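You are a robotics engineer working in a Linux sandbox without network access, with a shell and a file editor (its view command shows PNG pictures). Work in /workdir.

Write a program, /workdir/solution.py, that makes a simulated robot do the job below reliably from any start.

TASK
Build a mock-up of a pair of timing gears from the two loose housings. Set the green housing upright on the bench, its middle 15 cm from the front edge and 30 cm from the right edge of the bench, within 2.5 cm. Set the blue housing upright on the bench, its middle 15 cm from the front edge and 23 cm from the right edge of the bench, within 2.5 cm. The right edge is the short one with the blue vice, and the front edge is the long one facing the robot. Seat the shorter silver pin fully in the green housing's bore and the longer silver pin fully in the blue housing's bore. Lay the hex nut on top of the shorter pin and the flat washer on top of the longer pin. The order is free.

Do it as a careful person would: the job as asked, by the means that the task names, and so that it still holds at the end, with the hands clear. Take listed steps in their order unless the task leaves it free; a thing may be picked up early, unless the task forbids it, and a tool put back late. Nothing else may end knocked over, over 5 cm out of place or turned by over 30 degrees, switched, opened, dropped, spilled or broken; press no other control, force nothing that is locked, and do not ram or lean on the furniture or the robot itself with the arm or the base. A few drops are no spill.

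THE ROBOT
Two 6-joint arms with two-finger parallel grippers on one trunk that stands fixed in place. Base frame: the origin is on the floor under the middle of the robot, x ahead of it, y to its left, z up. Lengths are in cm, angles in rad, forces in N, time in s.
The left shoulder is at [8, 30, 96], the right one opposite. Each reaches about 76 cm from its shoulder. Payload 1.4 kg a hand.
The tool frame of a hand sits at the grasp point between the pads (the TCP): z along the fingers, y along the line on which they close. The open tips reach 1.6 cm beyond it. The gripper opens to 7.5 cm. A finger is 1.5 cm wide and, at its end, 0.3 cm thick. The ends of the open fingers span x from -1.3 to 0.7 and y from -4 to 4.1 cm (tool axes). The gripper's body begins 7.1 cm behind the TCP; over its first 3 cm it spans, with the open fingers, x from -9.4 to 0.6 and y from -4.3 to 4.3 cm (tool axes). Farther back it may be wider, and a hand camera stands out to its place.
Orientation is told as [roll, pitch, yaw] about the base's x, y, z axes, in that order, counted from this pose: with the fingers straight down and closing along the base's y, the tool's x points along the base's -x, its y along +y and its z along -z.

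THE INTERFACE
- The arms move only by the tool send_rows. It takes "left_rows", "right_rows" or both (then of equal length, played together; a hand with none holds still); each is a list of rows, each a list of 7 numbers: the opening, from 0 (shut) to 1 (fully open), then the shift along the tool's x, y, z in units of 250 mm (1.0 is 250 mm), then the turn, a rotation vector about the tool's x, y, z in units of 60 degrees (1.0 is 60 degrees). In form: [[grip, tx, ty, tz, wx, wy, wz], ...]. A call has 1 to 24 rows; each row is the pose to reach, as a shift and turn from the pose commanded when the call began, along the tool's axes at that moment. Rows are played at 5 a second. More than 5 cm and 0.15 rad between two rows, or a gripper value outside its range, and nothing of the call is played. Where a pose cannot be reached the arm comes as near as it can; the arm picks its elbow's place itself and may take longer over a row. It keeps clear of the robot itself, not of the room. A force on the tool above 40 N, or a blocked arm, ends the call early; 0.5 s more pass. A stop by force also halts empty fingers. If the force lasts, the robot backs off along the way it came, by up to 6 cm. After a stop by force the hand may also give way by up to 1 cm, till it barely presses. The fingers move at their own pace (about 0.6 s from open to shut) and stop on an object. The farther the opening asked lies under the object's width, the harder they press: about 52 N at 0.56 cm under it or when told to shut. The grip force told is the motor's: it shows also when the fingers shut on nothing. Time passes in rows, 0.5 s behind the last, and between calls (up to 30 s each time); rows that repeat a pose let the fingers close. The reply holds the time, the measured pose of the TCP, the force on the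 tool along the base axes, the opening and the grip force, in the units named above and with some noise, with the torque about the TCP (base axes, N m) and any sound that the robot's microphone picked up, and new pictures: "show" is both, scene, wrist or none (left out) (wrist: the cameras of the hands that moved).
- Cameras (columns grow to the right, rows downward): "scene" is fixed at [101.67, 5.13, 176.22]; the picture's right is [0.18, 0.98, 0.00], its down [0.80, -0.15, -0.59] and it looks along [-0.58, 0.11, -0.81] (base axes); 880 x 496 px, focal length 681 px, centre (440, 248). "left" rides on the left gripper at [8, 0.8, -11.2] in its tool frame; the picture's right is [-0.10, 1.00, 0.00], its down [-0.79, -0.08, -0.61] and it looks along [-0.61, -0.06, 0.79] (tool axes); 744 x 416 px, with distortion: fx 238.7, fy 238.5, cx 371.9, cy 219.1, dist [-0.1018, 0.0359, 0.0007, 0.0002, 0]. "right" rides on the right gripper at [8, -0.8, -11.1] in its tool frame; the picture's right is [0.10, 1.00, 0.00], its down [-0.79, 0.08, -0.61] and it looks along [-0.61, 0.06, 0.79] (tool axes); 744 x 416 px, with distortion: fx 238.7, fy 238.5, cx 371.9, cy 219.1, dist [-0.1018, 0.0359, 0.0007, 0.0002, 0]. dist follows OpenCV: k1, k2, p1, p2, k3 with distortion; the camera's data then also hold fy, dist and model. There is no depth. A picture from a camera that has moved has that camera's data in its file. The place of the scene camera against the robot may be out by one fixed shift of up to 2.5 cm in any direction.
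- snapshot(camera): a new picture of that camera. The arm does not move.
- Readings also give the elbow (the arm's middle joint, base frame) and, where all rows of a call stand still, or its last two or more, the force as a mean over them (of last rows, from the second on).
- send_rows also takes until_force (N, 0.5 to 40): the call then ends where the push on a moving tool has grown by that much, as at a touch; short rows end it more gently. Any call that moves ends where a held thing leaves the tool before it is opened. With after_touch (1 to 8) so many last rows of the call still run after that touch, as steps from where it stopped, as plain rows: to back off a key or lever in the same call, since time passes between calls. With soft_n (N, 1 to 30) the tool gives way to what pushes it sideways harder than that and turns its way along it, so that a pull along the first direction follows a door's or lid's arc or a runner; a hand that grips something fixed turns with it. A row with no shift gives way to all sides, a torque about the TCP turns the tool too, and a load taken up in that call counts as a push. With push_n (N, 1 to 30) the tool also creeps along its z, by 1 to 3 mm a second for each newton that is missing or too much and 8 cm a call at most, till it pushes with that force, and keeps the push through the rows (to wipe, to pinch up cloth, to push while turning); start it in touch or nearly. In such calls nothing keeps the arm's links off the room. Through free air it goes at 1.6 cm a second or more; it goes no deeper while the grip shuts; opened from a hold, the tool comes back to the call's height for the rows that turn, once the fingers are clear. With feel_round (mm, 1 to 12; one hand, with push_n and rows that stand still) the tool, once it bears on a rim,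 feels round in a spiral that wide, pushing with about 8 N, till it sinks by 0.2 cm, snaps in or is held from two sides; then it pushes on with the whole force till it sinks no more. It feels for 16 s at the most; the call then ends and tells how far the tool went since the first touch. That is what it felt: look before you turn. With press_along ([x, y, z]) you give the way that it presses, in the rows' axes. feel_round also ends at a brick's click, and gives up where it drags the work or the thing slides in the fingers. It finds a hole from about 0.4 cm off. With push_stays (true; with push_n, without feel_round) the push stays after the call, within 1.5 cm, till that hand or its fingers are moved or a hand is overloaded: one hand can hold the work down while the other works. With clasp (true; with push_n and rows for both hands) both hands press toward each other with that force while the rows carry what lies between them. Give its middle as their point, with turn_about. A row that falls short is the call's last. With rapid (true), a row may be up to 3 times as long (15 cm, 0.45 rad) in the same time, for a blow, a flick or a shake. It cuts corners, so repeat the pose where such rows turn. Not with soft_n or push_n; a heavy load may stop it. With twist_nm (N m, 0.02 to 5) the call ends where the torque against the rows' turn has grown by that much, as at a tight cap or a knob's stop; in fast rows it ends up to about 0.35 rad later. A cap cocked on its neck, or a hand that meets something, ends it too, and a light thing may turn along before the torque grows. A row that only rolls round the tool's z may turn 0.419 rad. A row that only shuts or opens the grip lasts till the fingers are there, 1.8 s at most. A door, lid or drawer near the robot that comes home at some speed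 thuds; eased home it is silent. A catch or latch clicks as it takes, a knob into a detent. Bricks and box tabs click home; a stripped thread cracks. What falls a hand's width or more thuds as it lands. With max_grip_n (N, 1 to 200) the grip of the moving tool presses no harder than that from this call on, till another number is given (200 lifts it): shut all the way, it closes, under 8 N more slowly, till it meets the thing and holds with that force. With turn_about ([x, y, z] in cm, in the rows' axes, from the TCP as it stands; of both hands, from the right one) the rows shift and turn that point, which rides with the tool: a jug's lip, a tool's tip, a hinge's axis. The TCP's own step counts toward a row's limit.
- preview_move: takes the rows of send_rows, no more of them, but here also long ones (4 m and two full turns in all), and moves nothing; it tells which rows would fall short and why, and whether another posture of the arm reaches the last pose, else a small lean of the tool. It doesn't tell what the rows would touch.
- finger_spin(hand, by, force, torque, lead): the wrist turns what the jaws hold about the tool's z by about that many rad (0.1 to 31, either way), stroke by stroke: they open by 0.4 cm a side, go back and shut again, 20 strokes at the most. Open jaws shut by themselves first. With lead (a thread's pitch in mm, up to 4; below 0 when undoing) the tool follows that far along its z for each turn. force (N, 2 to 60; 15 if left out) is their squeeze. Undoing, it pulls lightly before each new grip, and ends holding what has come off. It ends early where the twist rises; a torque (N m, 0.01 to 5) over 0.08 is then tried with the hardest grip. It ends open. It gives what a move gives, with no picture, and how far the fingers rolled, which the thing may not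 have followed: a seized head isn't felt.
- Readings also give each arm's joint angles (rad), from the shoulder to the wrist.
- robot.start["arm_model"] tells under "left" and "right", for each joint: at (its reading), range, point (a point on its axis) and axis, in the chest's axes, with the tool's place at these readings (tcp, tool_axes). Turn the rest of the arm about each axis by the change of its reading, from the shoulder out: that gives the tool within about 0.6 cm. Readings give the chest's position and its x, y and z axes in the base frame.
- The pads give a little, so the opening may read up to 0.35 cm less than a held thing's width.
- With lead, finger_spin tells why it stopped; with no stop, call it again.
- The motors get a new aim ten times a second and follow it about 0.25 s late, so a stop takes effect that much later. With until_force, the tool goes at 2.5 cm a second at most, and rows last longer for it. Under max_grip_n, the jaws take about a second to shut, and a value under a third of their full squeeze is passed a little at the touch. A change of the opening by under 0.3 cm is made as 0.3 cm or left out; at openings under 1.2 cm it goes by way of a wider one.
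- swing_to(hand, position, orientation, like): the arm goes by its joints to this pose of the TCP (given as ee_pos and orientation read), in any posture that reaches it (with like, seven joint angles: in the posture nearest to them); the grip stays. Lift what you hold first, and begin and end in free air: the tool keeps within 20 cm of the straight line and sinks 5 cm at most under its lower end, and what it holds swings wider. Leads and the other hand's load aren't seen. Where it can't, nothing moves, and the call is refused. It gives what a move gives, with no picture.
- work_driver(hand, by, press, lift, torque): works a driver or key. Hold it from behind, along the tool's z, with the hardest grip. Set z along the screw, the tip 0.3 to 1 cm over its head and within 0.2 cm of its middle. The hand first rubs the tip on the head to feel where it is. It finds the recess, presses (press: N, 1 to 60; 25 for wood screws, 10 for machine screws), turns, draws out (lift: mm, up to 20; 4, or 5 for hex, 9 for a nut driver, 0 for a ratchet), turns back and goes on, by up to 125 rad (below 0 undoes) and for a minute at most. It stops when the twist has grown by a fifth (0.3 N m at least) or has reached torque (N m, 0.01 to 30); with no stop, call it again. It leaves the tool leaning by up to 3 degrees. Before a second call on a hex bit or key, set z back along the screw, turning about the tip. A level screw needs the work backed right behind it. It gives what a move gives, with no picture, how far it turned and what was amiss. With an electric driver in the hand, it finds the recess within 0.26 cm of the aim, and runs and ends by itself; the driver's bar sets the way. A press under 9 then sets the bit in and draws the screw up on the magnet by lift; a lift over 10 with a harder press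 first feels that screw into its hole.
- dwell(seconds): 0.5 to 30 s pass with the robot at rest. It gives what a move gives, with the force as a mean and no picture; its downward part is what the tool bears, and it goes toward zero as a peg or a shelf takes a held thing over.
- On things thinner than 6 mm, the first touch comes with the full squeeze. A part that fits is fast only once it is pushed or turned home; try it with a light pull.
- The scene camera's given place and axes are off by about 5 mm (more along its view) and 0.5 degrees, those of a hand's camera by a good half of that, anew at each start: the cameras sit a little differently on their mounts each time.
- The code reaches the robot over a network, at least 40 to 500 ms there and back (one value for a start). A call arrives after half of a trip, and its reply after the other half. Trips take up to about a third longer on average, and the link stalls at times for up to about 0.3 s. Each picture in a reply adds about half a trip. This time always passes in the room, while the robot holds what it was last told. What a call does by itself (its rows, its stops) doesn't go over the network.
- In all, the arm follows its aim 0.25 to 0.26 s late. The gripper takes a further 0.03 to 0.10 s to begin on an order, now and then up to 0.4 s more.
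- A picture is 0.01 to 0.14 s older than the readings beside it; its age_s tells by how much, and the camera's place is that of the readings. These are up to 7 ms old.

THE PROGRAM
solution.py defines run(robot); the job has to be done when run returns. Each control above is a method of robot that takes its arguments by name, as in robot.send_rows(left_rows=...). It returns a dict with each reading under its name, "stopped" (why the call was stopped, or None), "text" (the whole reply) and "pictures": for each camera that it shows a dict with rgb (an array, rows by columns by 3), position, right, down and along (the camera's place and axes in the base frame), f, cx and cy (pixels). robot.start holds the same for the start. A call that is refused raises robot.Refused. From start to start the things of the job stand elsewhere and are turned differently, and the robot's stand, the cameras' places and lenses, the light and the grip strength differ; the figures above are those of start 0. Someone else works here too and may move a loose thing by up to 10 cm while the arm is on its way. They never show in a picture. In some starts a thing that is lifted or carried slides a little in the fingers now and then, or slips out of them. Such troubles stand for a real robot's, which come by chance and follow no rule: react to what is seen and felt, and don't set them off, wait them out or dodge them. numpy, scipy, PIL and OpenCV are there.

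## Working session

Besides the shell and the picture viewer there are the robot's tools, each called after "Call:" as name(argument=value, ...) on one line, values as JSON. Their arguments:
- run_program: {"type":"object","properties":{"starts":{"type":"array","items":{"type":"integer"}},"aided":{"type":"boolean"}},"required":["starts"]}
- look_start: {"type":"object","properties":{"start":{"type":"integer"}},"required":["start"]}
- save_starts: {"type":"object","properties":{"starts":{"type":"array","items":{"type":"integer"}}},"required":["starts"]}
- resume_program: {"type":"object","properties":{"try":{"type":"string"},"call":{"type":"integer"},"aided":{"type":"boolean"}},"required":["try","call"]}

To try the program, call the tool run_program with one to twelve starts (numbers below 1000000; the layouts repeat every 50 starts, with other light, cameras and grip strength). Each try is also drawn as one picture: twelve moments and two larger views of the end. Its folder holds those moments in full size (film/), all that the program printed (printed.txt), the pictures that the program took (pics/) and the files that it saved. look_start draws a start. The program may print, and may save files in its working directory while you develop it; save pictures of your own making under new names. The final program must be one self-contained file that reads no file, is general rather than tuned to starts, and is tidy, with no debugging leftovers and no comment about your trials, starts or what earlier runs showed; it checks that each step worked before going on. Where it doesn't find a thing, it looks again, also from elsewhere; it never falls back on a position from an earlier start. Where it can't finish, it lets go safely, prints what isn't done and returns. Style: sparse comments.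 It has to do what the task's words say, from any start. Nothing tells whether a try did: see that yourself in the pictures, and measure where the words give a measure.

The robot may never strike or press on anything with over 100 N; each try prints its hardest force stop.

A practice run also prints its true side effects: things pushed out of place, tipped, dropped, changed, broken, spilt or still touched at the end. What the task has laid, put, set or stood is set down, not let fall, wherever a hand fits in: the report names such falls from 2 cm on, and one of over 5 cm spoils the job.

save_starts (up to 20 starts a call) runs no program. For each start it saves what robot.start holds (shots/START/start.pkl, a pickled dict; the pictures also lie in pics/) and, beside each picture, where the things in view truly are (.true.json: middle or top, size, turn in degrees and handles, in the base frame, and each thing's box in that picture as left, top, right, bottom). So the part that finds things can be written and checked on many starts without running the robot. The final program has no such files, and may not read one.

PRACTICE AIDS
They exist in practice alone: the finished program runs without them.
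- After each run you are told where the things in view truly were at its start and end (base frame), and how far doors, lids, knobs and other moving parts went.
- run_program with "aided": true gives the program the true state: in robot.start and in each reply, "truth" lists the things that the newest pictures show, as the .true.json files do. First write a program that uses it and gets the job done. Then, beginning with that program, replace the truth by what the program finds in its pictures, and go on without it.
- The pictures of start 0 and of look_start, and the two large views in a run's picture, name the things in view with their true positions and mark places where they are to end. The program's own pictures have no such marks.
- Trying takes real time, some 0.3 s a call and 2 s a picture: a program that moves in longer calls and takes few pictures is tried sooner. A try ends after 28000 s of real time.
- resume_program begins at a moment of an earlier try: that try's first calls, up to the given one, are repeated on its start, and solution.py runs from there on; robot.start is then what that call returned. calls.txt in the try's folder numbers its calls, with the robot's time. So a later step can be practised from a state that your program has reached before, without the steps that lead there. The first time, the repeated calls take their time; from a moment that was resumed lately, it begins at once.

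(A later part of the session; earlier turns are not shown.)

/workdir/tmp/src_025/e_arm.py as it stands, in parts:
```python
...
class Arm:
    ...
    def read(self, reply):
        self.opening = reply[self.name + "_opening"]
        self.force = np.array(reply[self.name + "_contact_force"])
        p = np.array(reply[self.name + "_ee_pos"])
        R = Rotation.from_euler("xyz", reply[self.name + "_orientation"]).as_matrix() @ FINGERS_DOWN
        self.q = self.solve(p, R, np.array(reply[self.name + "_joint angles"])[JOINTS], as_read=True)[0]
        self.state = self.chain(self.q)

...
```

```bash
cd /workdir; cat src/e_arm.py src/g_plan.py; cat build.sh
```

```text
# ---------------------------------------------------------------- the arms

class Arm:
    """Kinematics with the learnt errors, and motion that takes up the joints' friction."""

    SWAY = np.array([0.004] * 3 + [0.12] * 3)

    def __init__(self, robot, name, estimate):
        self.robot, self.name, self.estimate = robot, name, estimate
        start = robot.start
        model = start["arm_model"][name]
        chest = np.array(start["chest axes"])
        self.zero = np.array(model["at"])[JOINTS]
        self.limits = np.array(model["range"])[JOINTS]
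        self.pivots = np.array(model["point"])[JOINTS] @ chest + start["chest position"]
        self.axes = unit(np.array(model["axis"])[JOINTS] @ chest)
        self.home = (np.array(model["tcp"]) @ chest + start["chest position"],
                     Rotation.from_matrix((np.array(model["tool_axes"]) @ chest).T).as_matrix())
        self.blocks = [name + " joints", name + " sway", name + " camera"]
        estimate.reset(self.blocks[0], 0, [0.02, 0.02, 0.025, 0.04, 0.04, 0.045, 0.015, 0.025, 0.025])
        estimate.reset(self.blocks[1], 0, self.SWAY)
        estimate.reset(self.blocks[2], 0, [0.005] * 3 + [0.27] * 3)
        self.read(start)
        self.grip = min(self.opening / 7.5, 1.0)
        self.commanded = self.q.copy()
        self.slack = np.zeros(6)  # the part of the joints' lag that is due to friction
        self.sag = np.zeros(6)  # the rest of it, in free air
        self.finger_views = 0
        p, R = self.chain(self.q)[:2]
        camera = View(start["pictures"][name])
        self.mount = (camera.eye - p) @ R, R.T @ camera.axes

    def read(self, reply):
        self.opening = reply[self.name + "_opening"]
        self.force = np.array(reply[self.name + "_contact_force"])
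        p = np.array(reply[self.name + "_ee_pos"])
        R = Rotation.from_euler("xyz", reply[self.name + "_orientation"]).as_matrix() @ FINGERS_DOWN
        self.q = self.solve(p, R, np.array(reply[self.name + "_joint angles"])[JOINTS], as_read=True)[0]
        self.state = self.chain(self.q)

    def chain(self, q):
        """The tool's pose as read, its Jacobian, and how the joints' offsets and sag displace it."""
        M, shift, axes, pivots = np.eye(3), np.zeros(3), [], []
        for axis, pivot, angle in zip(self.axes, self.pivots, q - self.zero):
            axes.append(M @ axis)
            pivots.append(M @ pivot + shift)
            M = M @ rot(axis * angle)
            shift = pivots[-1] - M @ pivot
        p, R = M @ self.home[0] + shift, M @ self.home[1]
        axes, pivots = np.array(axes), np.array(pivots)
        J = np.vstack([axes.T, np.cross(axes, p - pivots).T])
        torque = (np.cross(pivots[5] - pivots[1:4], -UP) * axes[1:4]).sum(1) / [40, 30, 20]
        return p, R, J, np.hstack([J, J[:, 1:4] * torque, np.eye(6)])

    def pose(self, x=None, state=None):
        """Where the tool truly is."""
        p, R, _, effect = state or self.state
        x = self.estimate.x if x is None else x
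        error = effect @ np.concatenate([x[self.estimate.at[name]] for name in self.blocks[:2]])
        return p + error[3:], rot(error[:3]) @ R

    def lens_in_tool(self, x):
        error = x[self.estimate.at[self.blocks[2]]]
        return self.mount[0] + error[3:], rot(error[:3]) @ self.mount[1]

    def camera(self, x):
        (p, R), (eye, axes) = self.pose(x), self.lens_in_tool(x)
        return p + R @ eye, R @ axes

    def solve(self, p, R, q, as_read=False):
        """Joint angles near q for this pose, and whether they reach it."""
        for _ in range(25):
            state = self.chain(q)
            here, turned = state[:2] if as_read else self.pose(state=state)
            miss = np.r_[20 * cv2.Rodrigues(R @ turned.T)[0].ravel(), p - here]
            if norm(miss) < 0.003:
                return q, True
            J = state[2] * np.array([20, 20, 20, 1, 1, 1])[:, None]
            step = np.linalg.solve(J.T @ J + 0.5 * np.eye(6), J.T @ miss)
            q = q + step / max(1, np.abs(step).max() / 0.4)
            if not as_read:
                q = np.clip(q, np.maximum(self.limits[:, 0], [-9, -9, 0.5, -9, -9, -9]), self.limits[:, 1])
        return q, False

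    def bearing(self, p):
        return np.arctan2(p[1] - self.pivots[0, 1], p[0] - self.pivots[0, 0])

    def stretch(self, p):
        return norm((p - self.pivots[0])[..., :2])

    def margin(self, p, R):
        """How far the joints stay from their ends and the elbow from straight; below 0 if out of reach."""
        if norm(p - R @ [4.3, 0, 16.7] - self.pivots[1]) > 63:
            return -1.0
        q, reached = self.solve(p, R, np.array([self.bearing(p) * self.axes[0, 2], 0.7, 1.3, 0.8, 1.57, 0]))
        return min(*(q - self.limits[:, 0]), *(self.limits[:, 1] - q), q[2] - 0.6) if reached else -1.0

    def within_reach(self, p, R):
        """p, drawn in toward the shoulder as far as need be."""
        inward = unit((self.pivots[0] - p) * [1, 1, 0])
        for _ in range(25):
            if self.margin(p, R) > 0.1:
                break
            p = p + inward
        return p

    def friction(self, q):
        """How far each joint stays behind its command in either direction; more with the arm stretched out."""
        stretch = self.stretch(self.chain(q)[0]) / 50
        return np.radians([0.2, 0.1 + 0.62 * stretch, 0.33, 0.27 * stretch, 0.27, 0.25])

    def steps(self, a, b):
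        """Joint angles from a to b, no more than a row's length apart."""
        motion = self.chain((a + b) / 2)[2] @ (b - a)
        return np.linspace(a, b, int(max(norm(motion[:3]) / 0.13, norm(motion[3:]) / 4.4)) + 2)[1:]

    def play(self, joints, **options):
        """Sends commanded joint angles as rows; tells whether they ran to their end."""
        joints = np.vstack([self.steps(a, b) for a, b in zip([self.commanded, *joints], joints)])
        for first in range(0, len(joints), 24):
            rows, some = [], joints[first:first + 24]
            p0, R0 = self.chain(self.commanded)[:2]
            for q in some:
                p, R = self.chain(q)[:2]
                rows.append([float(v) for v in (self.grip, *((p - p0) @ R0 / 25), *(rotvec(R0.T @ R) * 3 / np.pi))])
            p, R = self.pose()
            reply = self.robot.send_rows(**{self.name + "_rows": rows}, show="none", **options)
            self.read(reply)
            for q in some:
                self.slack = np.clip(self.slack + q - self.commanded, -self.friction(q), self.friction(q))
                self.commanded = q
            if reply["stopped"]:
                self.commanded, self.slack = self.q, -self.sag
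            here, turned = self.pose()
            keep = np.exp(-(norm(here - p) + 15 * norm(rotvec(turned @ R.T))) / 15 - 0.08)
            self.estimate.fade(self.blocks[1], keep, self.SWAY * np.sqrt(1 - keep ** 2))
            if reply["stopped"]:
                return False
        return True

    def joint_path(self, poses, step):
        (p0, R0), path = self.pose(), [self.q]
        for p, R in poses:
            turn = rotvec(R @ R0.T)
            count = int(max(norm(p - p0) / step, norm(turn) / min(0.11, step * 0.06))) + 1
            for t in np.arange(1, count + 1) / count:
                path.append(self.solve(p0 + t * (p - p0), rot(t * turn) @ R0, path[-1])[0])
            p0, R0 = p, R
        return np.array(path[1:])

    def drive(self, path, offset):
        """Commands each joint ahead of its path by its friction, and by an offset."""
        slacks = [self.slack]
        for a, b in zip([self.q, *path], path):
            slacks.append(np.clip(slacks[-1] + 12 * (b - a), -self.friction(b), self.friction(b)))
        return self.play(np.vstack([self.q + slacks[1], path + slacks[1:]]) + offset)

    def offset(self):
        return self.commanded - self.q - self.slack

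    def follow(self, poses, step=2.5):
        """Moves the tool through these true poses in free air, by about step cm a row, and eases to a stop."""
        path = np.vstack([self.q, self.joint_path(poses, step)])
        ease = path[-1] + np.outer([0.4, 0.15, 0.04, 0], path[-2] - path[-1])
        done = self.drive(np.vstack([path[1:-1], ease]), self.sag)
        self.sag += 0.3 * (self.offset() - self.sag)
        return done

    def shift(self, poses, step=0.2):
        """Like follow, but as a change of the present command, so that a push stays."""
        return self.drive(self.joint_path(poses, step), self.offset())

    def rise(self, level):
        """Lifts the tool till it truly is that high."""
        for move in (self.follow, self.shift, self.shift):
            p, R = self.pose()
            if p[2] < level - 0.3 and not move([(np.r_[p[:2], level], R)], 0.7):
                return False
        return True

    def nudge(self, by):
        """A small shift by base, shoulder and wrist alone, which act across each other and stick least."""
        used, change = [0, 1, 3], np.zeros(6)
        change[used] = np.linalg.solve(self.state[2][3:, used], by)
        return self.drive(self.q + np.outer([0.6, 1], change), self.offset())

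    def settle(self, p, R, across, above=0.2, below=0.2, tries=5):
        """Corrects until the tool is that near p; tells whether it got there."""
        for left in range(tries, -1, -1):
            miss = p - self.pose()[0]
            if -above < miss[2] < below:
                if norm(miss[:2]) < across:
                    return True
                miss[2] = 0
            if not left or not (self.shift([(p, R)]) if norm(miss) > 0.8 else self.nudge(0.9 * miss)):
                return False

    def touch_down(self, expected):
        """Lowers the tool until it stays behind its command, as it does once it bears on something, and eases off."""
        self.nudge(-UP * expected)
        start = self.pose()[0][2]
        for count in range(1, 6):
            if not self.nudge(-UP * 0.17) or 0.17 * count - (start - self.pose()[0][2]) > 0.26:
                break
        slack = self.slack * [0, 1, 0, 0, 0, 0]
        self.play([self.q + self.sag + slack])
        self.slack = slack

    def set_grip(self, opening, force=200):
        self.grip = float(np.clip(opening / 7.5, 0, 1))
        self.play([self.commanded] * (4 if force < 200 else 1), max_grip_n=force)


def hand_turn(yaw, tilt):
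    """The tool's axes with the fingers leaning by tilt toward the bearing yaw, closing level."""
    return rot(UP * yaw) @ rot([0, -tilt, 0]) @ FINGERS_DOWN


# ---------------------------------------------------------------- planning

FINGER = np.array([[0.6, 0.3, 1.6], [-0.4, 0.3, 1.6], [0.7, 0.5, 0.2], [-1.7, 0.4, 0.2], [0.7, 0.8, -1.4],
                   [-1.5, 0.8, -1.4], [-3.6, 0.6, -1.4], [0.7, 1.7, -3.2], [-2.4, 1.7, -3.2], [-5.5, 1.2, -3.2],
                   [0.7, 2.3, -4.8], [-3, 2.3, -4.8], [-7, 2.3, -4.8]])
BODY = np.array([[x, y, z, 1.0] for x in (-0.3, -4.3, -8.4) for y in (-3.4, 0, 3.4) for z in (-6.5, -10)]
                + [[8, 0, -11.2, 2.8], [4, 0, -12, 2.5]])

# The point of the pads (tool x, z) that goes on the part's axis, the tips' height over its foot, the squeeze.
GRIP = {"green": (-0.1, 0.9, 1.0, 40), "blue": (-0.1, 0.9, 1.05, 40), "short": (-0.2, 0.6, 2.6, 200),
        "long": (-0.2, 0.6, 3.1, 200), "nut": (0.1, 1.3, 0.15, 25), "washer": (0.1, 1.6, 0.0, 20)}


def width(kind):
    return 1.6 if kind == "nut" else 2 * SIZE[kind][0]


def hand_balls(opening):
    """The hand's outside as balls (x, y, z, radius) in the tool frame."""
    finger = np.c_[FINGER + [0, opening / 2, 0], np.zeros(len(FINGER))]
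    return np.vstack([finger, finger * [1, -1, 1, 1], BODY])


def grip_pose(kind, foot, yaw, tilt):
    x, z, tips, _ = GRIP[kind]
    if kind == "washer":  # of leaning fingers, only the lowest corner reaches it
        x = max(x, 0.6 - 0.12 / np.sin(tilt))
    R = hand_turn(yaw, tilt)
    return foot - R @ [x, 0, z] * [1, 1, 0] + UP * (tips - (R @ FINGER[0])[2]), R


def columns(kind, p, R):
    """Upright cylinders (x, y, radius, top) that cover a part."""
    radius, height = SIZE[kind]
    out = [[*(p + R[:, 2] * z)[:2], radius, p[2] + max(z * R[2, 2] + radius * norm(R[:2, 2]), 0)]
           for z in np.linspace(0, height, 3)]
    if kind in HOUSINGS:
        corners = p + np.c_[grid([-1.7, 1.7], [-1.2, 1.2]), np.zeros(4)] @ R.T
        out += [[x, y, 1.45, z + FLANGE[2]] for x, y, z in corners]
    return np.array(out)


def gaps(balls, p, R, obstacles):
    """From each ball of a hand at this pose to each obstacle: the gap sideways and the gap above it."""
    centres, radii = p + balls[:, :3] @ R.T, balls[:, 3:]
    return (norm(centres[:, None, :2] - obstacles[:, :2]) - obstacles[:, 2] - radii,
            centres[:, 2:] - obstacles[:, 3] - radii)


def load_balls(kind, pose, tool):
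    """The foot of a part as balls in the frame of the tool that holds it."""
    points = np.c_[square(1, 1)[:, :2] * [2.2, 1.7], np.full(9, 0.7)] if kind in HOUSINGS else np.zeros((1, 3))
    if kind not in HOUSINGS:
        points = np.vstack([points, ring(SIZE[kind][0], 0, 3).reshape(-1, 3)])
    return np.c_[(pose[0] + points @ pose[1].T - tool[0]) @ tool[1], points[:, 2]]


def best_yaw(arm, kind, stands, yaws, obstacles, back, load=np.zeros((0, 4))):
    """The cost and yaw of the best way to hold the hand at a part in all these stands (foot, tilt), or None."""
    balls, options = np.vstack([load, hand_balls(width(kind) + 1.6)]), []
    for yaw in yaws:
        poses = [grip_pose(kind, foot, yaw, tilt) for foot, tilt in stands]
        room = min(np.maximum(*gaps(balls, p, R, obstacles)).min() for p, R in poses)
        centres = np.array([p + balls[:, :3] @ R.T for p, R in poses])
        room = min(room, (centres[..., 2] - balls[:, 3])[:, -2:].min() - BENCH)
        deep = (centres[..., 0] + balls[:, 3])[centres[..., 2] < BENCH + 12].max() - max(back, stands[0][0][0] + 1)
        if room > 0.1:
            cost = 0.5 * wrap(yaw - arm.bearing(stands[0][0])) ** 2 + max(1.2 - room, 0) ** 2 + 0.3 * max(deep, 0)
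            options.append((cost, yaw, poses[0]))
    for cost, yaw, (p, R) in sorted(options, key=lambda option: option[0])[:6]:
        margin = min(arm.margin(p + UP * lift, R) for lift in (0, 4))
        if margin > 0.03:
            return cost + 6 * max(0.4 - margin, 0) ** 2, yaw
    return None


def route(start, end, balls, obstacles, floor, front):
    """Two level legs from above start to above end, the first as low as may be, the second over what is in the way."""
    (p0, R0), (p1, R1) = start, end
    turn = rotvec(R1 @ R0.T)
    t = np.linspace(0, 1, int(max(norm(p1 - p0) / 1.2, norm(turn) / 0.06)) + 2)
    turns, best = [rot(s * turn) @ R0 for s in t], None
    at_start = gaps(balls, p0, R0, obstacles)[0]
    wanted = np.where(at_start > 0.5, np.minimum(at_start - 0.2, 1.5), 1.5)
    for bend in (0, 0.15, -0.15, 0.3, -0.3, 0.5, -0.5):
        for skew in (1, 0.6, 1.6):
            path = p0 + np.outer(t, p1 - p0) + np.outer(bend * np.sin(np.pi * t ** skew), np.cross(UP, p1 - p0))
            path[:, 2] = floor
            path[-1, 2] = max(floor, p1[2])
            for p, R in zip(path, turns):
                sideways, above = gaps(balls, p, R, obstacles)
                p[2] += np.max(1.2 - above[sideways < wanted], initial=0)
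            split = np.argmax(np.r_[path[1:, 2], np.inf] > path[0, 2] + 0.5) + 1
            path[:split, 2], path[split:, 2] = path[:split, 2].max(), path[:, 2].max()
            astray = path[:, 0].max() - max(p0[0], p1[0]) + max(min(p0[0], p1[0], front + 6) - path[:, 0].min(), 0)
            cost = (path[:, 2].mean() + path[:, 2].max()) / 2 + 3 * abs(bend) + 2 * astray
            if best is None or cost < best[0]:
                poses = list(zip(path, turns))
                best = cost, [leg for leg in (poses[:split], poses[split:]) if leg]
    return best[1]
#!/bin/bash
# build.sh [dev]
cd /workdir
if [ "$1" = dev ]; then cat src/[a-z]_*.py dev/hook.py > solution.py
else cat src/[a-z]_*.py | grep -v -E '^\s*self\.(say|note)\(' > solution.py; fi
python3 -m py_compile solution.py
```

```bash
cd /workdir; cat src/f_world.py
```

```text
# ---------------------------------------------------------------- what is known of the parts

class Part:
    """Its pose is a block of the filter: a foot point and a small turn on top of .turn, in its holder's frame."""

    def __init__(self, kind):
        self.kind = kind
        self.holder, self.turn = None, np.eye(3)
        self.tilt = 0.0  # of the fingers that took it
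        self.known = False  # it has a place in the filter
        self.named = False  # a close view has shown that the thing there is this part
        self.sure = False  # a close view has shown it there, and none has missed it since
        self.turn_known = False
        self.rejected, self.failures = [], []


class World:
    FOUND = {"blue": 0.52, "green": 0.52, "long": 0.45, "short": 0.45, "nut": 0.38, "washer": 0.3}

    def __init__(self, robot):
        self.robot = robot
        self.estimate = Filter()
        self.estimate.reset("scene", 0, [0.008] * 3 + [1.4] * 3)
        self.arms = [Arm(robot, name, self.estimate) for name in ("right", "left")]
        self.parts = {kind: Part(kind) for kind in SIZE}

    def known(self):
        return [part for part in self.parts.values() if part.known]

    def corner(self):
        """Where the bench's front and right edges meet; None until they are found."""
        return self.estimate.x[self.estimate.at["corner"]] if "corner" in self.estimate.at else None

    def area(self):
        """Where to search: the front right of the bench, or all that the arms reach."""
        corner = self.corner()
        return ([28, -45], [68, 45]) if corner is None else (corner - 1, corner + [34, 74])

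    def pose(self, part, x=None):
        x = self.estimate.x if x is None else x
        block = x[self.estimate.at[part.kind]]
        p, R = block[:3], rot(block[3:]) @ part.turn
        if part.holder is None:
            return p, R
        tool, turned = part.holder.pose(x)
        return tool + turned @ p, turned @ R

    def place(self, part):
        return self.pose(part)[0]

    def hold(self, part, arm):
        """The fingers have shut on the part, which centres it between them and squares it to them."""
        def in_tool(x):
            (tool, turned), p = arm.pose(x), self.pose(part, x)[0]
            return np.r_[(p - tool) @ turned * [1, 0, 1], 0, 0, 0]

        turn = arm.pose()[1].T @ self.pose(part)[1]
        self.estimate.replace(part.kind, in_tool, [part.kind] + arm.blocks, [0.06, 0.03, 0.06, 0.008, 0.015, 0.03])
        axis = turn[:, 2]
        part.holder, part.turn = arm, rot(np.cross(axis, unit(axis * [1, 0, 1]))) @ turn

    def let_go(self, part, level, sd=0.15):
        """The part should now stand upright with its foot at this level."""
        turn = self.pose(part)[1]
        self.estimate.replace(part.kind, lambda x: np.r_[self.pose(part, x)[0][:2], level, 0, 0, 0],
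                              [part.kind] + part.holder.blocks, [sd, sd, 0, 0, 0, sd / 3])
        part.holder, part.turn, part.sure = None, rot(UP * np.arctan2(turn[1, 0], turn[0, 0])), False

    def follow_along(self, part, leader, sd):
        """The part stands on one axis with the leader."""
        i = self.estimate.at[part.kind]
        self.estimate.replace(part.kind, lambda x: np.r_[self.pose(leader, x)[0][:2], x[i[2:]]],
                              [part.kind, leader.kind] + (leader.holder.blocks if leader.holder else []),
                              [sd, sd, 0, 0, 0, sd / 2])

    def seat(self, part):
        """The housing that this part stands in, if any."""
        for housing in map(self.parts.get, HOUSINGS if part.kind in PINS and not part.holder else ()):
            if housing.known and norm((self.place(housing) - self.place(part))[:2]) < 0.7:
                return housing
        return None

    def camera(self, arm, view):
        """The function that gives a view's true eye and axes from the unknowns, and the blocks that it uses."""
        if arm is not None:
            return arm.camera, list(arm.blocks)
        eye, axes, i = view.eye, view.axes, self.estimate.at["scene"]
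        return lambda x: (eye + x[i[3:]], rot(x[i[:3]]) @ axes), ["scene"]

    def aim(self, view, x):
        view.eye, view.axes = view.camera(x)
        view.hand = (*view.arm.pose(x), view.arm.opening) if view.arm else None
        view.solids = {part: self.pose(part, x) for part in self.known()}

    def look(self, arm=None, targets=(), edges=False):
        """Takes a picture with that arm's camera, or the scene's, and learns from it."""
        name = arm.name if arm else "scene"
        view = View(self.robot.snapshot(camera=name)["pictures"][name])
        view.arm = arm
        view.camera, view.blocks = self.camera(arm, view)
        if arm is None:
            self.estimate.fade("scene", 1, [0.001] * 3 + [0.1] * 3)
        elif arm.finger_views < 3 and arm.opening > 7:
            self.fit_fingers(view, arm)
        for pin in filter(self.seat, self.known()):
            self.follow_along(pin, self.seat(pin), 0.07)
        for part in targets:
            if part.holder and part.kind not in RINGS:
                self.follow_slide(view, part)
        parts = [part for part in self.known() if part.named or part in targets or part.kind in HOUSINGS]
        view.seen, missed = self.track(view, parts, targets)
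        for part in missed:
            part.sure &= part.kind == "washer"  # it blends in from some sides
        for part in view.seen if arm else []:
            part.sure = part.named = True
        if edges and self.corner() is not None:
            self.fit_edges(view)
        return view

    def follow_slide(self, view, part):
        """Shifts a held part down in the fingers if it shows clearly better there."""
        self.aim(view, self.estimate.x)
        (p, R), drops = self.pose(part), np.arange(0, 2.4, 0.05)
        scores = likeness(view, part.kind, p - np.outer(drops, UP), R, part, edges_only=True)
        if scores.max() > max(scores[:5].max() + 0.06, 0.4):
            self.say("slid", drops[np.argmax(scores)])
            self.estimate.x[self.estimate.at[part.kind][:3]] -= drops[np.argmax(scores)] * UP @ part.holder.pose()[1]
            self.estimate.fade(part.kind, 1, [0.15, 0, 0.15, 0, 0.04, 0])

    def fit_fingers(self, view, arm):
        estimate, fingers = self.estimate, finger_outline(arm.opening)

        def predicted(x):
            eye, axes = arm.lens_in_tool(x)
            return view.lens((fingers - eye) @ axes)

        x = estimate.x
        uv = predicted(x)
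        shifts = square(16, 1.0)[:, None, None, :2]
        level, inward = np.log(view.rgb.mean(2) + 25), 2 * normals(uv)
        darker = np.clip(sample(level, uv + shifts - inward) - sample(level, uv + shifts + inward), -0.4, 0.4)
        if darker.mean((1, 2)).max() < 0.15:
            return
        uv = uv + shifts[np.argmax(darker.mean((1, 2)))]
        for reach in (4, 3, 2):
            found, n, contrast = view.snap(uv, reach)
            x, cov = estimate.fit(lambda x: ((predicted(x) - found) * n).sum(-1).mean(-1), arm.blocks[2:], x,
                                  0.5 + 0.03 / (contrast + 0.003))
            uv = predicted(x)
        estimate.x, estimate.cov = x, cov
        arm.finger_views += 1

    def fit_edges(self, view):
        """Fits all unknowns to the pieces of the bench's edges that show."""
        corner, estimate, spots, sides = self.corner(), self.estimate, [], []
        for axis, length in ((0, 66), (1, 24)):
            at = corner[axis] + np.arange(1.5, -1.6, -0.1)
            for start in corner[1 - axis] + np.arange(1, length, 6):
                profile = edge_profile(view, axis, at, (start, start + 6))
                spot = on_bench(np.roll([at[np.argmax(profile - 0.1 * np.abs(at - corner[axis]))], start + 3], axis))
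                if profile.max() > 0.7 and view.steepness(spot) > 0.5:
                    spots.append(spot)
                    sides.append(axis)
        if len(spots) < 3:
            return
        spots, sides = np.array(spots), np.array(sides)
        rays = (spots - view.eye) @ view.axes

        def misfit(x):
            eye, axes = view.camera(x)
            d = rays @ axes.T
            hits = eye + d * (BENCH - eye[2]) / d[:, 2:]
            return hits[np.arange(len(sides)), sides] - x[estimate.at["corner"][sides]]

        self.say("edges", np.array([misfit(estimate.x)[sides == k].mean() if (sides == k).any() else np.nan for k in (0, 1)]), np.bincount(sides))
        estimate.x, estimate.cov = estimate.fit(misfit, view.blocks + ["corner"], estimate.x,
                                                0.15 / view.steepness(spots), 0.25 ** 2 * (sides == sides[:, None]))
        self.aim(view, estimate.x)

    def mistaken(self, view, part, spot):
        """Whether the thing at this spot may rather be the part's look-alike."""
        other = self.parts.get(LOOKS_LIKE.get(part.kind))
        if other is None or other.sure:
            return False
        if part.kind in PINS:  # only a close view tells their lengths apart
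            return view.arm is not None and which_pin(view, spot) != part.kind
        solids, view.solids = view.solids, {key: pose for key, pose in view.solids.items() if key not in (part, other)}
        rival = likeness(view, other.kind, on_bench(spot) + square(1.2, 0.1)).max()
        own = likeness(view, part.kind, on_bench(spot) + square(0.6, 0.1)).max()
        view.solids = solids
        self.note(part, "rival", rival - own, 0)
        return rival > own

    def track(self, view, parts, targets):
        """Finds the parts near where they are expected and fits all unknowns to them; gives the seen and missed."""
        estimate = self.estimate
        x, cov = estimate.x.copy(), estimate.cov.copy()
        seen, missed = [], []
        for part in parts:
            self.aim(view, x)
            p, R = view.solids[part]
            height, names = SIZE[part.kind][1], view.blocks + [part.kind]
            edges = p + outline(part.kind, (view.eye - p) @ R, corners=False) @ R.T
            share, scale = view.shows(edges[:, 1], part).mean(), view.pixels(p)
            sharpness = scale * min(0.8, 1.3 * view.steepness(p)) if part.kind in RINGS else scale
            faint = sharpness < 5 if view.arm else part.kind == "washer" and p[2] > BENCH + 1
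            if share < 0.35 or (part not in targets and (faint or part.kind in RINGS and share < 0.7)):
                continue

            def pixel(x, offset=np.zeros(3)):
                (eye, axes), (p, R) = view.camera(x), self.pose(part, x)
                return view.lens((p + R[:, 2] * height + offset - eye) @ axes)

            expected, slope = estimate.linear(pixel, x, names)
            noise = (1 + (0.07 * scale) ** 2) * np.eye(2)
            spread = slope @ cov @ slope.T + noise
            reach = np.clip(3.5 * np.sqrt(np.linalg.eigvalsh(spread)[1]) / scale, 0.8, 6)
            if reach > 2 and part.kind not in HOUSINGS and part not in targets:
                continue
            sight = unit(p - view.eye)
            across = unit(np.cross(view.axes[:, 1], sight))
            offsets = square(reach, max(0.8 / scale, reach / 30)) @ [across, np.cross(sight, across), sight]
            shifts = pixel(x, offsets) - expected
            surprise = np.sqrt((shifts @ np.linalg.inv(spread) * shifts).sum(1))
            scores = likeness(view, part.kind, p + offsets, R, part, edges_only=part.named)
            twin = self.parts.get(LOOKS_LIKE.get(part.kind))
            if twin in view.solids and twin.sure:
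                top = view.project(view.solids[twin][0] + UP * SIZE[twin.kind][1])
                scores[(norm(expected + shifts - top) < 1.3 * scale) & (surprise > 1.5)] = 0
            stacked = self.seat(part) or not part.holder and p[2] > BENCH + 1
            if part.kind not in HOUSINGS and (stacked or part not in targets):
                scores[surprise > 4] = 0
            best = np.argmax(scores - 0.025 * np.minimum(surprise, 6))
            self.note(part, "", scores[best], surprise[best])
            ray = p + offsets[best] - view.eye
            if (scores[best] < self.FOUND[part.kind] + 0.15 * (surprise[best] > 4.5) or view.arm and not part.named
                    and self.mistaken(view, part, view.eye + ray * (BENCH - view.eye[2]) / ray[2])):
                missed += [part] if share > 0.7 else []
                continue
            if surprise[best] > 4.5:
                doubt = [0.5, 0.05, 0.5, 0, 0.15, 0] if part.holder else [0.6, 0.6, 0, 0, 0, 0.15]
                estimate.fade(part.kind, 1, doubt)
                i = estimate.at[part.kind]
                cov[i, i] += np.square(doubt)
                slope = estimate.linear(pixel, x, names)[1]
                spread = slope @ cov @ slope.T + noise
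            gain = cov @ slope.T @ np.linalg.inv(spread)
            x, cov = x + gain @ shifts[best], cov - gain @ slope @ cov
            seen.append(part)
        for part in list(seen):  # a ring that is up in the air shows that its pin is under it
            pin = self.parts[GOES_ON[part.kind]] if part.kind in RINGS and not part.holder else None
            if pin in parts and pin not in seen and self.place(part)[2] > BENCH + 1:
                seen.append(pin)
        self.fit_outlines(view, seen, x)
        self.aim(view, estimate.x)
        for part in seen:
            if not part.turn_known and (part.kind in HOUSINGS or part.kind == "nut"):
                p, R = view.solids.pop(part)
                if part.holder is None and view.pixels(p) > (10 if part.kind == "nut" else 0):
                    part.turn, part.turn_known = best_turn(view, part.kind, p, R), True
                    i = estimate.at[part.kind][5]
                    estimate.x[i], estimate.cov[i, i] = 0, 0.1 ** 2
                view.solids[part] = p, R
        return seen, [part for part in missed if part not in seen]

    def fit_outlines(self, view, parts, x):
        for reach in (3, 2, 2):
            self.aim(view, x)
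            pieces, sd, shared = [], [], []
            for part in parts:
                p, R = view.solids[part]
                local = outline(part.kind, (view.eye - p) @ R, part.turn_known)
                local = local[view.shows(p + local @ R.T, part).all(1)]
                if len(local) > 2:
                    found, n, contrast = view.snap(view.project(p + local @ R.T), reach)
                    pieces.append((part, local, found, n))
                    sd.append(0.4 + 0.6 * view.noise / (contrast + 1e-4))
                    outward = np.sign(((found - found.mean((0, 1))) * n).sum((1, 2)))
                    shared.append(np.c_[0.2 * n.mean(1), 0.25 * outward])
            if not pieces:
                return

            def misfit(x):
                eye, axes = view.camera(x)
                out = []
                for part, local, found, n in pieces:
                    p, R = self.pose(part, x)
                    out.append(((view.lens((p + local @ R.T - eye) @ axes) - found) * n).sum(-1).mean(-1))
                return np.concatenate(out)

            names = view.blocks + [part.kind for part in parts]
            x, cov = self.estimate.fit(misfit, names, x, np.concatenate(sd), block_diag(*[s @ s.T for s in shared]))
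        self.estimate.x, self.estimate.cov = x, cov

    def search(self, view, part, near=None):
        """Looks for a part all over the bench, or near a spot; if it is there, it is known from now on."""
        self.aim(view, self.estimate.x)
        view.solids = {other: pose for other, pose in view.solids.items() if other is not part and other.sure}
        low, high = self.area()
        if near is not None:
            low, high = np.maximum(low, near[:2] - 13), np.minimum(high, near[:2] + 13)
        spots, scores = scan(view, part.kind, low, high)
        if part.kind in RINGS:
            scores -= 0.05 * np.maximum(spots[:, 0] - self.corner()[0] - 24, 0)  # the clutter stands at the back
        for other, (p, _) in view.solids.items():
            away = norm(spots - on_bench(p))
            nested = {other.kind, part.kind} & set(HOUSINGS) and {other.kind, part.kind} & set(PINS)
            scores[(away < SIZE[other.kind][0] + SIZE[part.kind][0]) & (away > (0.7 if nested else -1))] = 0
        for p in part.rejected:
            scores[norm(spots - p) < 1.5] = 0
        while scores.max(initial=0) > self.FOUND[part.kind] + 0.05:
            spot = spots[np.argmax(scores)]
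            self.note(part, "*", scores.max(), 0)
            if not self.mistaken(view, part, spot):
                self.put(view, part, spot)
                return True
            scores[norm(spots - spot) < 2] = 0
        return False

    def put(self, view, part, spot):
        """Starts the part's block at a spot seen in this view, and as unsure as that view's pose is."""
        ray = (spot - view.eye) @ view.axes

        def where(x):
            eye, axes = view.camera(x)
            d = axes @ ray
            return np.r_[eye + d * (BENCH - eye[2]) / d[2], 0, 0, 0]

        self.estimate.reset(part.kind, 0, np.zeros(6))
        self.estimate.replace(part.kind, where, view.blocks, [0.3, 0.3, 0, 0, 0, 0])
        part.turn, part.known = np.eye(3), True
        part.named = part.sure = part.turn_known = False
        self.track(view, [part], [part])
```

```bash
cd /workdir; cat dev/hook.py; ls tmp/*.py; ls runs/027_start157; grep -n -E "TROUBLE|slipped|plan|touch|grip" runs/027_start157/out.txt | tail -32
```

```text
# ======== dev hook
import pickle, copy, traceback, time
np.set_printoptions(precision=2, suppress=True, linewidth=200)
TN={'spare bearing housing':'green','chipped bearing housing':'blue','short aluminium pin':'short','aluminium pin':'long','nut':'nut','washer':'washer'}
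class Tap:
    def __init__(s, robot):
        s.r=robot; s.start=robot.start; s.Refused=robot.Refused; s.calls=[]; s.truth={}; s.npic=0; s.take(s.start)
    def take(s, rep):
        for t in rep.get('truth') or []:
            if t['name'] in TN: s.truth[TN[t['name']]]=t
        s.last=rep
    def __getattr__(s, name):
        def call(**kw):
            rep=getattr(s.r,name)(**kw); s.take(rep)
            small={k:v for k,v in rep.items() if k not in('pictures','truth')}
            s.calls.append((name,kw,small,{k:(t['centre'],t.get('tilt'),t.get('yaw')) for k,t in s.truth.items()}))
            if rep['stopped']: OUT.append('   !! stopped call %d: %s'%(len(s.calls),rep['stopped']))
            return rep
        return call
OUT=[];LOOKS=[];EVENTS=[]
def _say(s,*a):
    t=s.robot.truth; extra=''
    if a[0]=='edges': NOTES.append('edges %s %s'%a[1:]); return
    if NOTES: OUT.append('     also '+' '.join(NOTES)); NOTES.clear()
    if a[0] in('TROUBLE','slipped'): EVENTS.append(' '.join(map(str,a[1:3])) if a[0]=='TROUBLE' else 'SLIP')
    cur=getattr(s,'_cur',None)
    if cur and t and cur in t and a[0] not in('plan','find'):
        c=np.array(t[cur]['centre'],float)
        ref=np.array(t[GOES_ON[cur]]['centre'],float) if cur in GOES_ON else np.zeros(3)
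        extra=' | T %s z%.2f tilt %s'%((c-ref)[:2],c[2]-82-SIZE[cur][1]/2,t[cur].get('tilt'))
    OUT.append('%d '%len(s.robot.calls)+' '.join('%.2f'%x if isinstance(x,float) else str(x) for x in a)+extra)
World.say=_say
def _rel(s,pin,yaw):
    p,R=s.pose(pin);o=rot(UP*yaw)[:,0];h=s.below(pin)[0]
    return (p-1.25*unit(o-R[:,2]*(o@R[:,2]))+1.25*o-s.place(h)-UP*SIZE[h.kind][1])@rot(UP*yaw)
Job.rel=_rel
_take=Job.take
def take(s,part,*a,**k):
    s._cur=part.kind; return _take(s,part,*a,**k)
Job.take=take
NOTES=[]
World.note=lambda s,p,tag,sc,su:NOTES.append('%s%s %.2f/%.1f'%(p.kind[:2],tag,sc,su))
_look=World.look
def state(s):
    def plain(o): return {k:(v.name if isinstance(v,Arm) else v) for k,v in o.__dict__.items() if k not in('estimate','robot')}
    return copy.deepcopy(dict(est=s.estimate.__dict__,arms=[plain(a) for a in s.arms],parts=[plain(p) for p in s.parts.values()]))
def look(s,arm=None,targets=(),edges=False):
    if NOTES: OUT.append('     also '+' '.join(NOTES)); NOTES.clear()
    st=state(s); p0=arm.pose()[0] if arm else 0
    v=_look(s,arm,targets,edges)
    pic=s.robot.last['pictures'][arm.name if arm else 'scene']
    LOOKS.append(dict(state=st,arm=arm and arm.name,targets=[t.kind for t in targets],edges=edges,call=len(s.robot.calls),truth=copy.deepcopy(s.robot.truth),pic={**pic,'rgb':cv2.imencode('.png',pic['rgb'])[1]},rep={k:x for k,x in s.robot.last.items() if k not in('pictures','truth')}))
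    OUT.append('     L%d %s %s jump %s'%(len(LOOKS)-1,arm.name[0] if arm else 's',' '.join(NOTES),arm.pose()[0]-p0 if arm else '')); NOTES.clear()
    return v
World.look=look
MOVES=[]
def _wrap(name):
    f=getattr(Arm,name)
    def g(s,a,*k):
        p0=s.pose()[0];r=f(s,a,*k);want=p0+a if name=='nudge' else a[-1][0]
        MOVES.append((name,len(s.robot.calls),want-p0,s.pose()[0]-want,s.bearing(p0)));return r
    setattr(Arm,name,g)
for _n in('follow','shift','nudge'): _wrap(_n)
_run=run
def run(robot):
    tap=Tap(robot);t0=time.process_time()
    try: _run(tap)
    except Exception:
        OUT.append(traceback.format_exc()); print(OUT[-1][-400:])
    st={k:v for k,v in robot.start.items()}
    pickle.dump(dict(start=st,calls=tap.calls,looks=LOOKS,moves=MOVES),open('log.pkl','wb'))
    open('out.txt','w').write('\n'.join(OUT)+'\n')
    T=tap.truth
    if len(T)==6:
        b=[t for t in robot.start['truth'] if 'bench' in t['name']][0]['top'];c={k:np.array(t['centre'],float) for k,t in T.items()}
        print(' '.join('%s %.1f'%(k,norm(c[k][:2]-[b[0]-14,b[1]-60]-FROM_EDGES[k])) for k in HOUSINGS),' '.join('%s %.1f z%.1f'%(k,norm((c[k]-c[o])[:2]),c[k][2]-82) for k,o in GOES_ON.items()))
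    print('looks',len(LOOKS),'cpu %.0f'%(time.process_time()-t0),EVENTS)
tmp/acc.py
tmp/base.py
tmp/bias.py
tmp/cal.py
tmp/cand.py
tmp/ds.py
tmp/f2.py
tmp/f3.py
tmp/feat.py
tmp/fing.py
tmp/fitk.py
tmp/fr.py
tmp/fr2.py
tmp/fr3.py
tmp/fr4.py
tmp/fr5.py
tmp/fr6.py
tmp/gal.py
tmp/kin.py
tmp/lay.py
tmp/lib.py
tmp/mkcand.py
tmp/mkds.py
tmp/mont.py
tmp/moves.py
tmp/ov.py
tmp/p1.py
tmp/p2.py
tmp/p3.py
tmp/p4.py
tmp/p5.py
tmp/p6.py
tmp/pinlib.py
tmp/pinset.py
tmp/plot.py
tmp/reach.py
tmp/rel.py
tmp/s1.py
tmp/show.py
tmp/slides.py
tmp/t1.py
tmp/t2.py
tmp/t3.py
tmp/t4.py
tmp/t_det.py
tmp/t_edge.py
tmp/t_edge2.py
tmp/t_fing.py
tmp/t_fing2.py
tmp/t_nw.py
tmp/t_pin.py
tmp/t_rep.py
tmp/trueslides.py
tmp/vis.py
tmp/wg.py
tmp/z.py
tmp/zoom.py
calls.txt
film
film.png
log.pkl
out.txt
pics
printed.txt
solution.py
35:40 plan blue None right [20.   30.52 29.94  0.  ] cost 0.24
36:40 plan blue None right [20.   30.52 29.94  0.  ] cost 0.24
40:47 grip 3.56 | T [45.4 -6.5] z0.05 tilt 0
47:59 plan green None left [ 20.    -2.12 -30.05   0.  ] cost 0.26
48:59 plan green None left [ 20.    -2.12 -30.05   0.  ] cost 0.26
52:68 grip 3.92 | T [48.4 28.6] z0.00 tilt 0
62:85 plan long None right [40.   26.67 29.91  0.  ] cost 0.73
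63:85 plan long None right [40.   26.67 29.91  0.  ] cost 0.73
67:92 grip 2.38 | T [7.3 0.5] z0.05 tilt 0
82:117 plan short None left [ 25.     0.91 -30.12   0.  ] cost 0.29
83:117 plan short None left [ 25.     0.91 -30.12   0.  ] cost 0.29
87:128 grip 2.38 | T [ 6.2 26.7] z0.00 tilt 1
102:151 plan nut None left [ 25.     6.34 -29.91   0.  ] cost 0.39
103:151 plan nut None left [ 25.     6.34 -29.91   0.  ] cost 0.39
107:159 grip 1.54 | T [-2.8 11. ] z0.00 tilt 0
116:174 plan washer None right [15.   20.67 29.88 10.  ] cost 1.02
117:174 plan washer None right [15.   20.67 29.88 10.  ] cost 1.02
120:189 touch [0.03] [0.07 0.19 0.08] | T [ 0.5 -8.7] z-0.03 tilt 0
123:192 grip 2.28 | T [ 0.6 -8.4] z-0.03 tilt 0
124:193 grip 2.24 | T [ 0.6 -8.4] z-0.03 tilt 0
127:195 slipped 0.00 [51.51 -9.34 83.41] | T [ 0.5 -5.6] z-0.03 tilt 0
128:195 TROUBLE washer it slipped out | T [ 0.5 -5.6] z-0.03 tilt 0
132:200 plan washer None right [15.   33.93 29.92 10.  ] cost 1.22
133:200 plan washer None right [15.   33.93 29.92 10.  ] cost 1.22
136:211 touch [0.08] [-0.09 -0.02  0.13] | T [ 0.5 -5.7] z-0.03 tilt 0
139:214 grip 2.28 | T [ 0.4 -5.8] z-0.03 tilt 1
140:215 grip 2.24 | T [ 0.4 -5.8] z-0.03 tilt 1
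```

```bash
cd /workdir; grep -n -E "TROUBLE|slipped|plan|touch|grip|left |down" runs/027_start161/out.txt | tail -50; cat tmp/t1.py; cat tmp/wg.py
```

```text
35:39 plan blue None right [10.   12.36 28.33  0.  ] cost 0.06
36:39 plan blue None right [10.   12.36 28.33  0.  ] cost 0.06
40:46 grip 3.54 | T [ 41.2 -22.3] z0.05 tilt 0
45:54 down [ 0.03 -0.07 -0.08] | T [47.2 -7.7] z0.05 tilt 1
47:57 left [-0.2  -0.01  0.  ] True | T [47.2 -7.7] z-0.05 tilt 0
49:60 plan green None left [ 20.   -17.28 -35.76   0.  ] cost 0.19
50:60 plan green None left [ 20.   -17.28 -35.76   0.  ] cost 0.19
54:67 grip 3.98 | T [41.7 19. ] z0.00 tilt 0
57:72 down [ 0.02 -0.09  0.12] | T [47.3  0. ] z0.20 tilt 1
59:75 left [-0.1   0.15  0.  ] True | T [47.2  0. ] z0.00 tilt 0
61:78 plan long None right [35.   -0.97 28.44  0.  ] cost 0.99
62:78 plan long None right [35.   -0.97 28.44  0.  ] cost 0.99
66:86 grip 2.39 | T [11.1 -4.4] z0.05 tilt 1
77:104 down [ 0.    0.   -0.09] | T [0. 0.] z0.05 tilt 0
79:107 left [ 0.1  -0.07  0.  ] True | T [ 0.1 -0.1] z-0.05 tilt 0
81:109 plan short None left [ 20.   -17.91 -35.64   0.  ] cost 0.19
82:109 plan short None left [ 20.   -17.91 -35.64   0.  ] cost 0.19
86:116 grip 2.38 | T [ 4.4 14.9] z0.00 tilt 0
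97:133 down [ 0.    0.   -0.08] | T [0.  0.1] z0.10 tilt 1
99:136 left [-0.02  0.02  0.  ] True | T [0. 0.] z0.00 tilt 0
101:138 plan nut None right [25.    1.85 36.04  0.  ] cost 0.43
102:138 plan nut None right [25.    1.85 36.04  0.  ] cost 0.43
106:150 grip 1.55 | T [-5.8 -7.3] z0.00 tilt 0
111:160 down [ 0.18 -0.03  0.15] | T [0.1 0. ] z4.90 tilt 1
113:163 left [0.22 0.06 0.  ] True | T [0.1 0. ] z4.80 tilt 0
115:165 plan washer None right [10.   26.31 28.42  5.  ] cost 0.43
116:165 plan washer None right [10.   26.31 28.42  5.  ] cost 0.43
119:174 touch [-0.11] [-0.09 -0.12 -0.07] | T [-8.  -5.8] z-0.03 tilt 0
122:177 grip 2.29 | T [-8.  -5.8] z0.08 tilt 0
123:178 grip 2.26 | T [-8.  -5.8] z0.08 tilt 0
126:   !! stopped call 181: stopped in row 8 (right hand): the held thing left the tool; the commanded pose is now the measured one
127:181 slipped 0.66 [ 42.75 -11.08  87.26] | T [-4.9 -3.6] z-0.03 tilt 0
128:181 TROUBLE washer it slipped out | T [-4.9 -3.6] z-0.03 tilt 0
132:186 plan washer None right [10.   27.12 28.49  5.  ] cost 0.43
133:186 plan washer None right [10.   27.12 28.49  5.  ] cost 0.43
136:195 touch [-0.13] [-0.11 -0.1  -0.08] | T [-4.9 -3.6] z-0.03 tilt 0
139:198 grip 2.29 | T [-4.9 -3.6] z-0.03 tilt 0
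140:199 grip 2.26 | T [-4.9 -3.6] z-0.03 tilt 0
145:212 down [-0.09  0.09  0.24] | T [-0.4  0. ] z6.08 tilt 6
147:215 left [-0.2   0.01  0.  ] True | T [-0.4  0. ] z5.67 tilt 0
exec(open('/workdir/tmp/lib.py').read())
run=sys.argv[1];a,b=int(sys.argv[2]),int(sys.argv[3]);kind=sys.argv[4]
L,W=load(run)
C=commands(L,W)
for c in C:
    if a<=c['i']<=b:
        l=[l for l in L['looks'] if l['call']<c['i']][-1]
        relook(W,l);arm=[x for x in W.arms if x.name==c['arm']][0]
        p,R=arm.pose(state=arm.chain(c['q']));pc=arm.pose(state=arm.chain(c['Q'][-1]))[0]
        T=np.array(c['T'][kind][0]);E=W.place(W.parts[kind])
        print(c['i'],'tip z %.2f'%((p+R@FINGER[0])[2]-82),'cmd-act',pc-p,'F',np.array(c['rep'][arm.name+'_contact_force']),'open',c['rep'][arm.name+'_opening'],c['rep'][arm.name+'_grasp_force'],'est in tool',(E-p)@R,'T',T,'E',E,c['T'][kind][1:])
# washer grips: geometry at the closing
exec(open('/workdir/tmp/lib.py').read())
for run in sys.argv[1:]:
    L,W=load(run);C=commands(L,W);w=W.parts['washer']
    for j,c in enumerate(C):
        if c['kw'].get('max_grip_n')==GRIP['washer'][3]:
            k=[k for k,l in enumerate(L['looks']) if l['call']<c['i']][-1]
            relook(W,L['looks'][k]);arm=[x for x in W.arms if x.name==c['arm']][0]
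            b=C[j-1];p0,R=arm.pose(state=arm.chain(b['q']));p1,R1=arm.pose(state=arm.chain(c['q']));pc=arm.pose(state=arm.chain(b['Q'][-1]))[0]
            E=W.place(w);out=unit(-R[:,0]*[1,1,0]);d=np.array(c['T']['washer'][0])-b['T']['washer'][0]
            held=[l for l in L['looks'][k+1:k+5] if l['state']['parts'][5]['holder']]
            h=''
            if held:
                relook(W,held[-1]);x=W.estimate.x[W.estimate.at['washer']];h='held x %.2f z %.2f'%(x[0],x[2])
            print(run[:3],run[9:].rjust(3),c['arm'][0],'r%.0f tilt %2.0f roll %4.1f'%(arm.stretch(p0),np.degrees(np.arcsin(R[:,2]@out)),np.degrees(R[2,1])),'tip %5.2f'%((p0+R@FINGER[0])[2]-82),'push %.2f'%(pc-p0)[2],'x %.2f'%((E-p0)@R)[0],'y %5.2f'%((E-p0)@R)[1],'hand out %5.2f up %5.2f'%((p1-p0)@out,(p1-p0)[2]),'washer out %5.2f'%(d@out),'open',c['rep'][arm.name+'_opening'],h)
```

```bash
cd /workdir; python3 tmp/t1.py 027_start157 186 195 washer; echo; python3 tmp/t1.py 027_start161 172 181 washer; sed -n '193,196p' runs/027_start157/calls.txt | cut -c1-300; cat runs/027_start161/printed.txt
```

```text
186 tip z 0.18 cmd-act [-0.07  0.1  -0.61] F [-3.8 -1.5  1. ] open 3.98 0.1 est in tool [ 0.37 -0.15  1.85] T [ 52.5 -12.1  82.1] E [ 51.81 -12.72  82.  ] (0, 133.0)
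187 tip z 0.13 cmd-act [-0.08  0.09 -0.73] F [-2.6 -1.2  0.9] open 3.98 0.2 est in tool [ 0.37 -0.14  1.8 ] T [ 52.5 -12.1  82.1] E [ 51.81 -12.72  82.  ] (0, 133.0)
188 tip z 0.10 cmd-act [-0.07  0.04 -0.87] F [-5.6 -2.3  2. ] open 3.98 0.0 est in tool [ 0.37 -0.19  1.77] T [ 52.5 -12.1  82.1] E [ 51.81 -12.72  82.  ] (0, 133.0)
189 tip z 0.10 cmd-act [-0.08  0.04 -0.62] F [0.1 0.8 2. ] open 3.98 0.0 est in tool [ 0.38 -0.07  1.76] T [ 52.5 -12.1  82.1] E [ 51.81 -12.72  82.  ] (0, 133.0)
190 tip z 0.13 cmd-act [-0.04 -0.01 -0.66] F [2.9 0.7 1.6] open 2.98 0.0 est in tool [ 0.37 -0.14  1.8 ] T [ 52.5 -12.1  82.1] E [ 51.81 -12.72  82.  ] (0, 133.0)
192 tip z 0.08 cmd-act [-0.08 -0.06 -0.65] F [4.3 1.4 3. ] open 2.28 5.9 est in tool [ 0.44 -0.2   1.73] T [ 52.6 -11.8  82.1] E [ 51.81 -12.72  82.  ] (0, 126.0)
193 tip z 0.08 cmd-act [-0.09 -0.03 -0.65] F [2.3 0.5 2.6] open 2.24 19.1 est in tool [ 0.43 -0.17  1.73] T [ 52.6 -11.8  82.1] E [ 51.81 -12.72  82.  ] (0, 126.0)
194 tip z 1.43 cmd-act [ 0.23 -0.    0.92] F [ 7.1  3.2 -2.2] open 2.24 18.9 est in tool [ 0.86 -0.19  3.01] T [ 52.6 -11.8  83.4] E [ 51.81 -12.72  82.  ] (0, 126.0)
195 tip z 1.48 cmd-act [0.08 0.51 0.67] F [-4.  -3.6 -0.7] open 0.0 32.8 est in tool [ 1.94 -3.18  2.69] T [52.5 -9.  82.1] E [ 51.81 -12.72  82.  ] (0, 123.0)

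172 tip z -0.08 cmd-act [-0.07 -0.07 -0.67] F [-1.7 -0.4  1.6] open 4.0 0.0 est in tool [-0.    0.03  1.62] T [ 39.  -13.6  82.1] E [ 39.68 -13.35  82.  ] (0, -146.0)
173 tip z -0.09 cmd-act [-0.07 -0.07 -0.83] F [-4.6 -1.9  3.2] open 4.0 0.1 est in tool [-0.01  0.03  1.61] T [ 39.  -13.6  82.1] E [ 39.68 -13.35  82.  ] (0, -146.0)
174 tip z -0.07 cmd-act [-0.06 -0.04 -0.37] F [-1.   0.8  1. ] open 4.0 0.3 est in tool [-0.    0.03  1.63] T [ 39.  -13.6  82.1] E [ 39.68 -13.35  82.  ] (0, -146.0)
175 tip z -0.07 cmd-act [-0.05 -0.05 -0.37] F [-0.3 -0.3  0.8] open 3.0 0.0 est in tool [-0.01  0.01  1.63] T [ 39.  -13.6  82.1] E [ 39.68 -13.35  82.  ] (0, -146.0)
177 tip z -0.02 cmd-act [-0.01 -0.12 -0.37] F [-2.3 -0.9  1.9] open 2.29 7.0 est in tool [-0.07 -0.07  1.69] T [ 39.  -13.6  82.2] E [ 39.68 -13.36  82.  ] (0, -137.0)
178 tip z -0.02 cmd-act [-0.03 -0.08 -0.37] F [-1.6 -0.1  1.9] open 2.26 15.5 est in tool [-0.06 -0.04  1.69] T [ 39.  -13.6  82.2] E [ 39.68 -13.36  82.  ] (0, -137.0)
179 tip z 1.12 cmd-act [0.28 0.07 0.73] F [ 0.6 -0.4 -2.1] open 2.26 15.8 est in tool [ 0.07 -0.09  2.81] T [ 38.9 -13.6  83.3] E [ 39.68 -13.36  82.  ] (1, -137.0)
180 tip z 1.38 cmd-act [-0.02  0.11 -0.2 ] F [-4.8 -3.  -0.6] open 2.26 15.1 est in tool [ 3.97 -0.63  2.33] T [ 42.2 -11.5  83.6] E [ 39.68 -13.36  82.  ] (2, -137.0)
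181 tip z 5.22 cmd-act [0.17 0.08 2.44] F [-1.7 -1.9 -1.5] open 0.66 0.1 est in tool [ 4.69 -0.68  6.11] T [ 42.1 -11.4  82.1] E [ 39.68 -13.36  82.  ] (0, -138.0)
193 350.8 s send_rows
194 353.1 s send_rows
195 355.9 s send_rows
196 358.5 s send_rows
blue 0.3 green 1.2 short 0.0 z2.4 long 0.1 z2.8 nut 0.1 z5.2 washer 0.4 z5.8
looks 67 cpu 21 ['SLIP', 'washer it slipped out']
```

```bash
cd /workdir; python3 - <<'E'
import pickle,glob,re
# all slips in logs
for f in sorted(glob.glob('runs/0[12]*_start*/out.txt')):
    t=open(f).read()
    for l in t.split('\n'):
        if 'slipped ' in l and 'TROUBLE' not in l or 'held thing left' in l: print(f[5:-8],l[:150])
E
```

```text
013_start6    !! stopped call 222: stopped in row 2 (right hand): the held thing left the tool; the commanded pose is now the measured one
013_start6 222 slipped 0.00 [44.26 -7.47 89.23] | T [39.6 -8. ] z-82.03 tilt 180
014_start0    !! stopped call 241: stopped in row 2 (right hand): the held thing left the tool; the commanded pose is now the measured one
014_start0    !! stopped call 367: stopped in row 1 (right hand): the held thing left the tool; the commanded pose is now the measured one
014_start0    !! stopped call 378: stopped in row 4 (right hand): the held thing left the tool; the commanded pose is now the measured one
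014_start0    !! stopped call 443: stopped in row 2 (right hand): the held thing left the tool; the commanded pose is now the measured one
024_start60    !! stopped call 211: stopped in row 10 (right hand): the held thing left the tool; the commanded pose is now the measured one
024_start60 211 slipped 0.00 [51.08 -2.69 89.33] | T [-14.4  -5. ] z-0.03 tilt 180
026_start155    !! stopped call 179: stopped in row 5 (right hand): the held thing left the tool; the commanded pose is now the measured one
026_start155 179 slipped 0.00 [ 43.89 -13.03  83.45] | T [-7.4  0.1] z-0.03 tilt 0
027_start157    !! stopped call 195: stopped in row 8 (right hand): the held thing left the tool; the commanded pose is now the measured one
027_start157 195 slipped 0.00 [51.51 -9.34 83.41] | T [ 0.5 -5.6] z-0.03 tilt 0
027_start161    !! stopped call 181: stopped in row 8 (right hand): the held thing left the tool; the commanded pose is now the measured one
027_start161 181 slipped 0.66 [ 42.75 -11.08  87.26] | T [-4.9 -3.6] z-0.03 tilt 0
```

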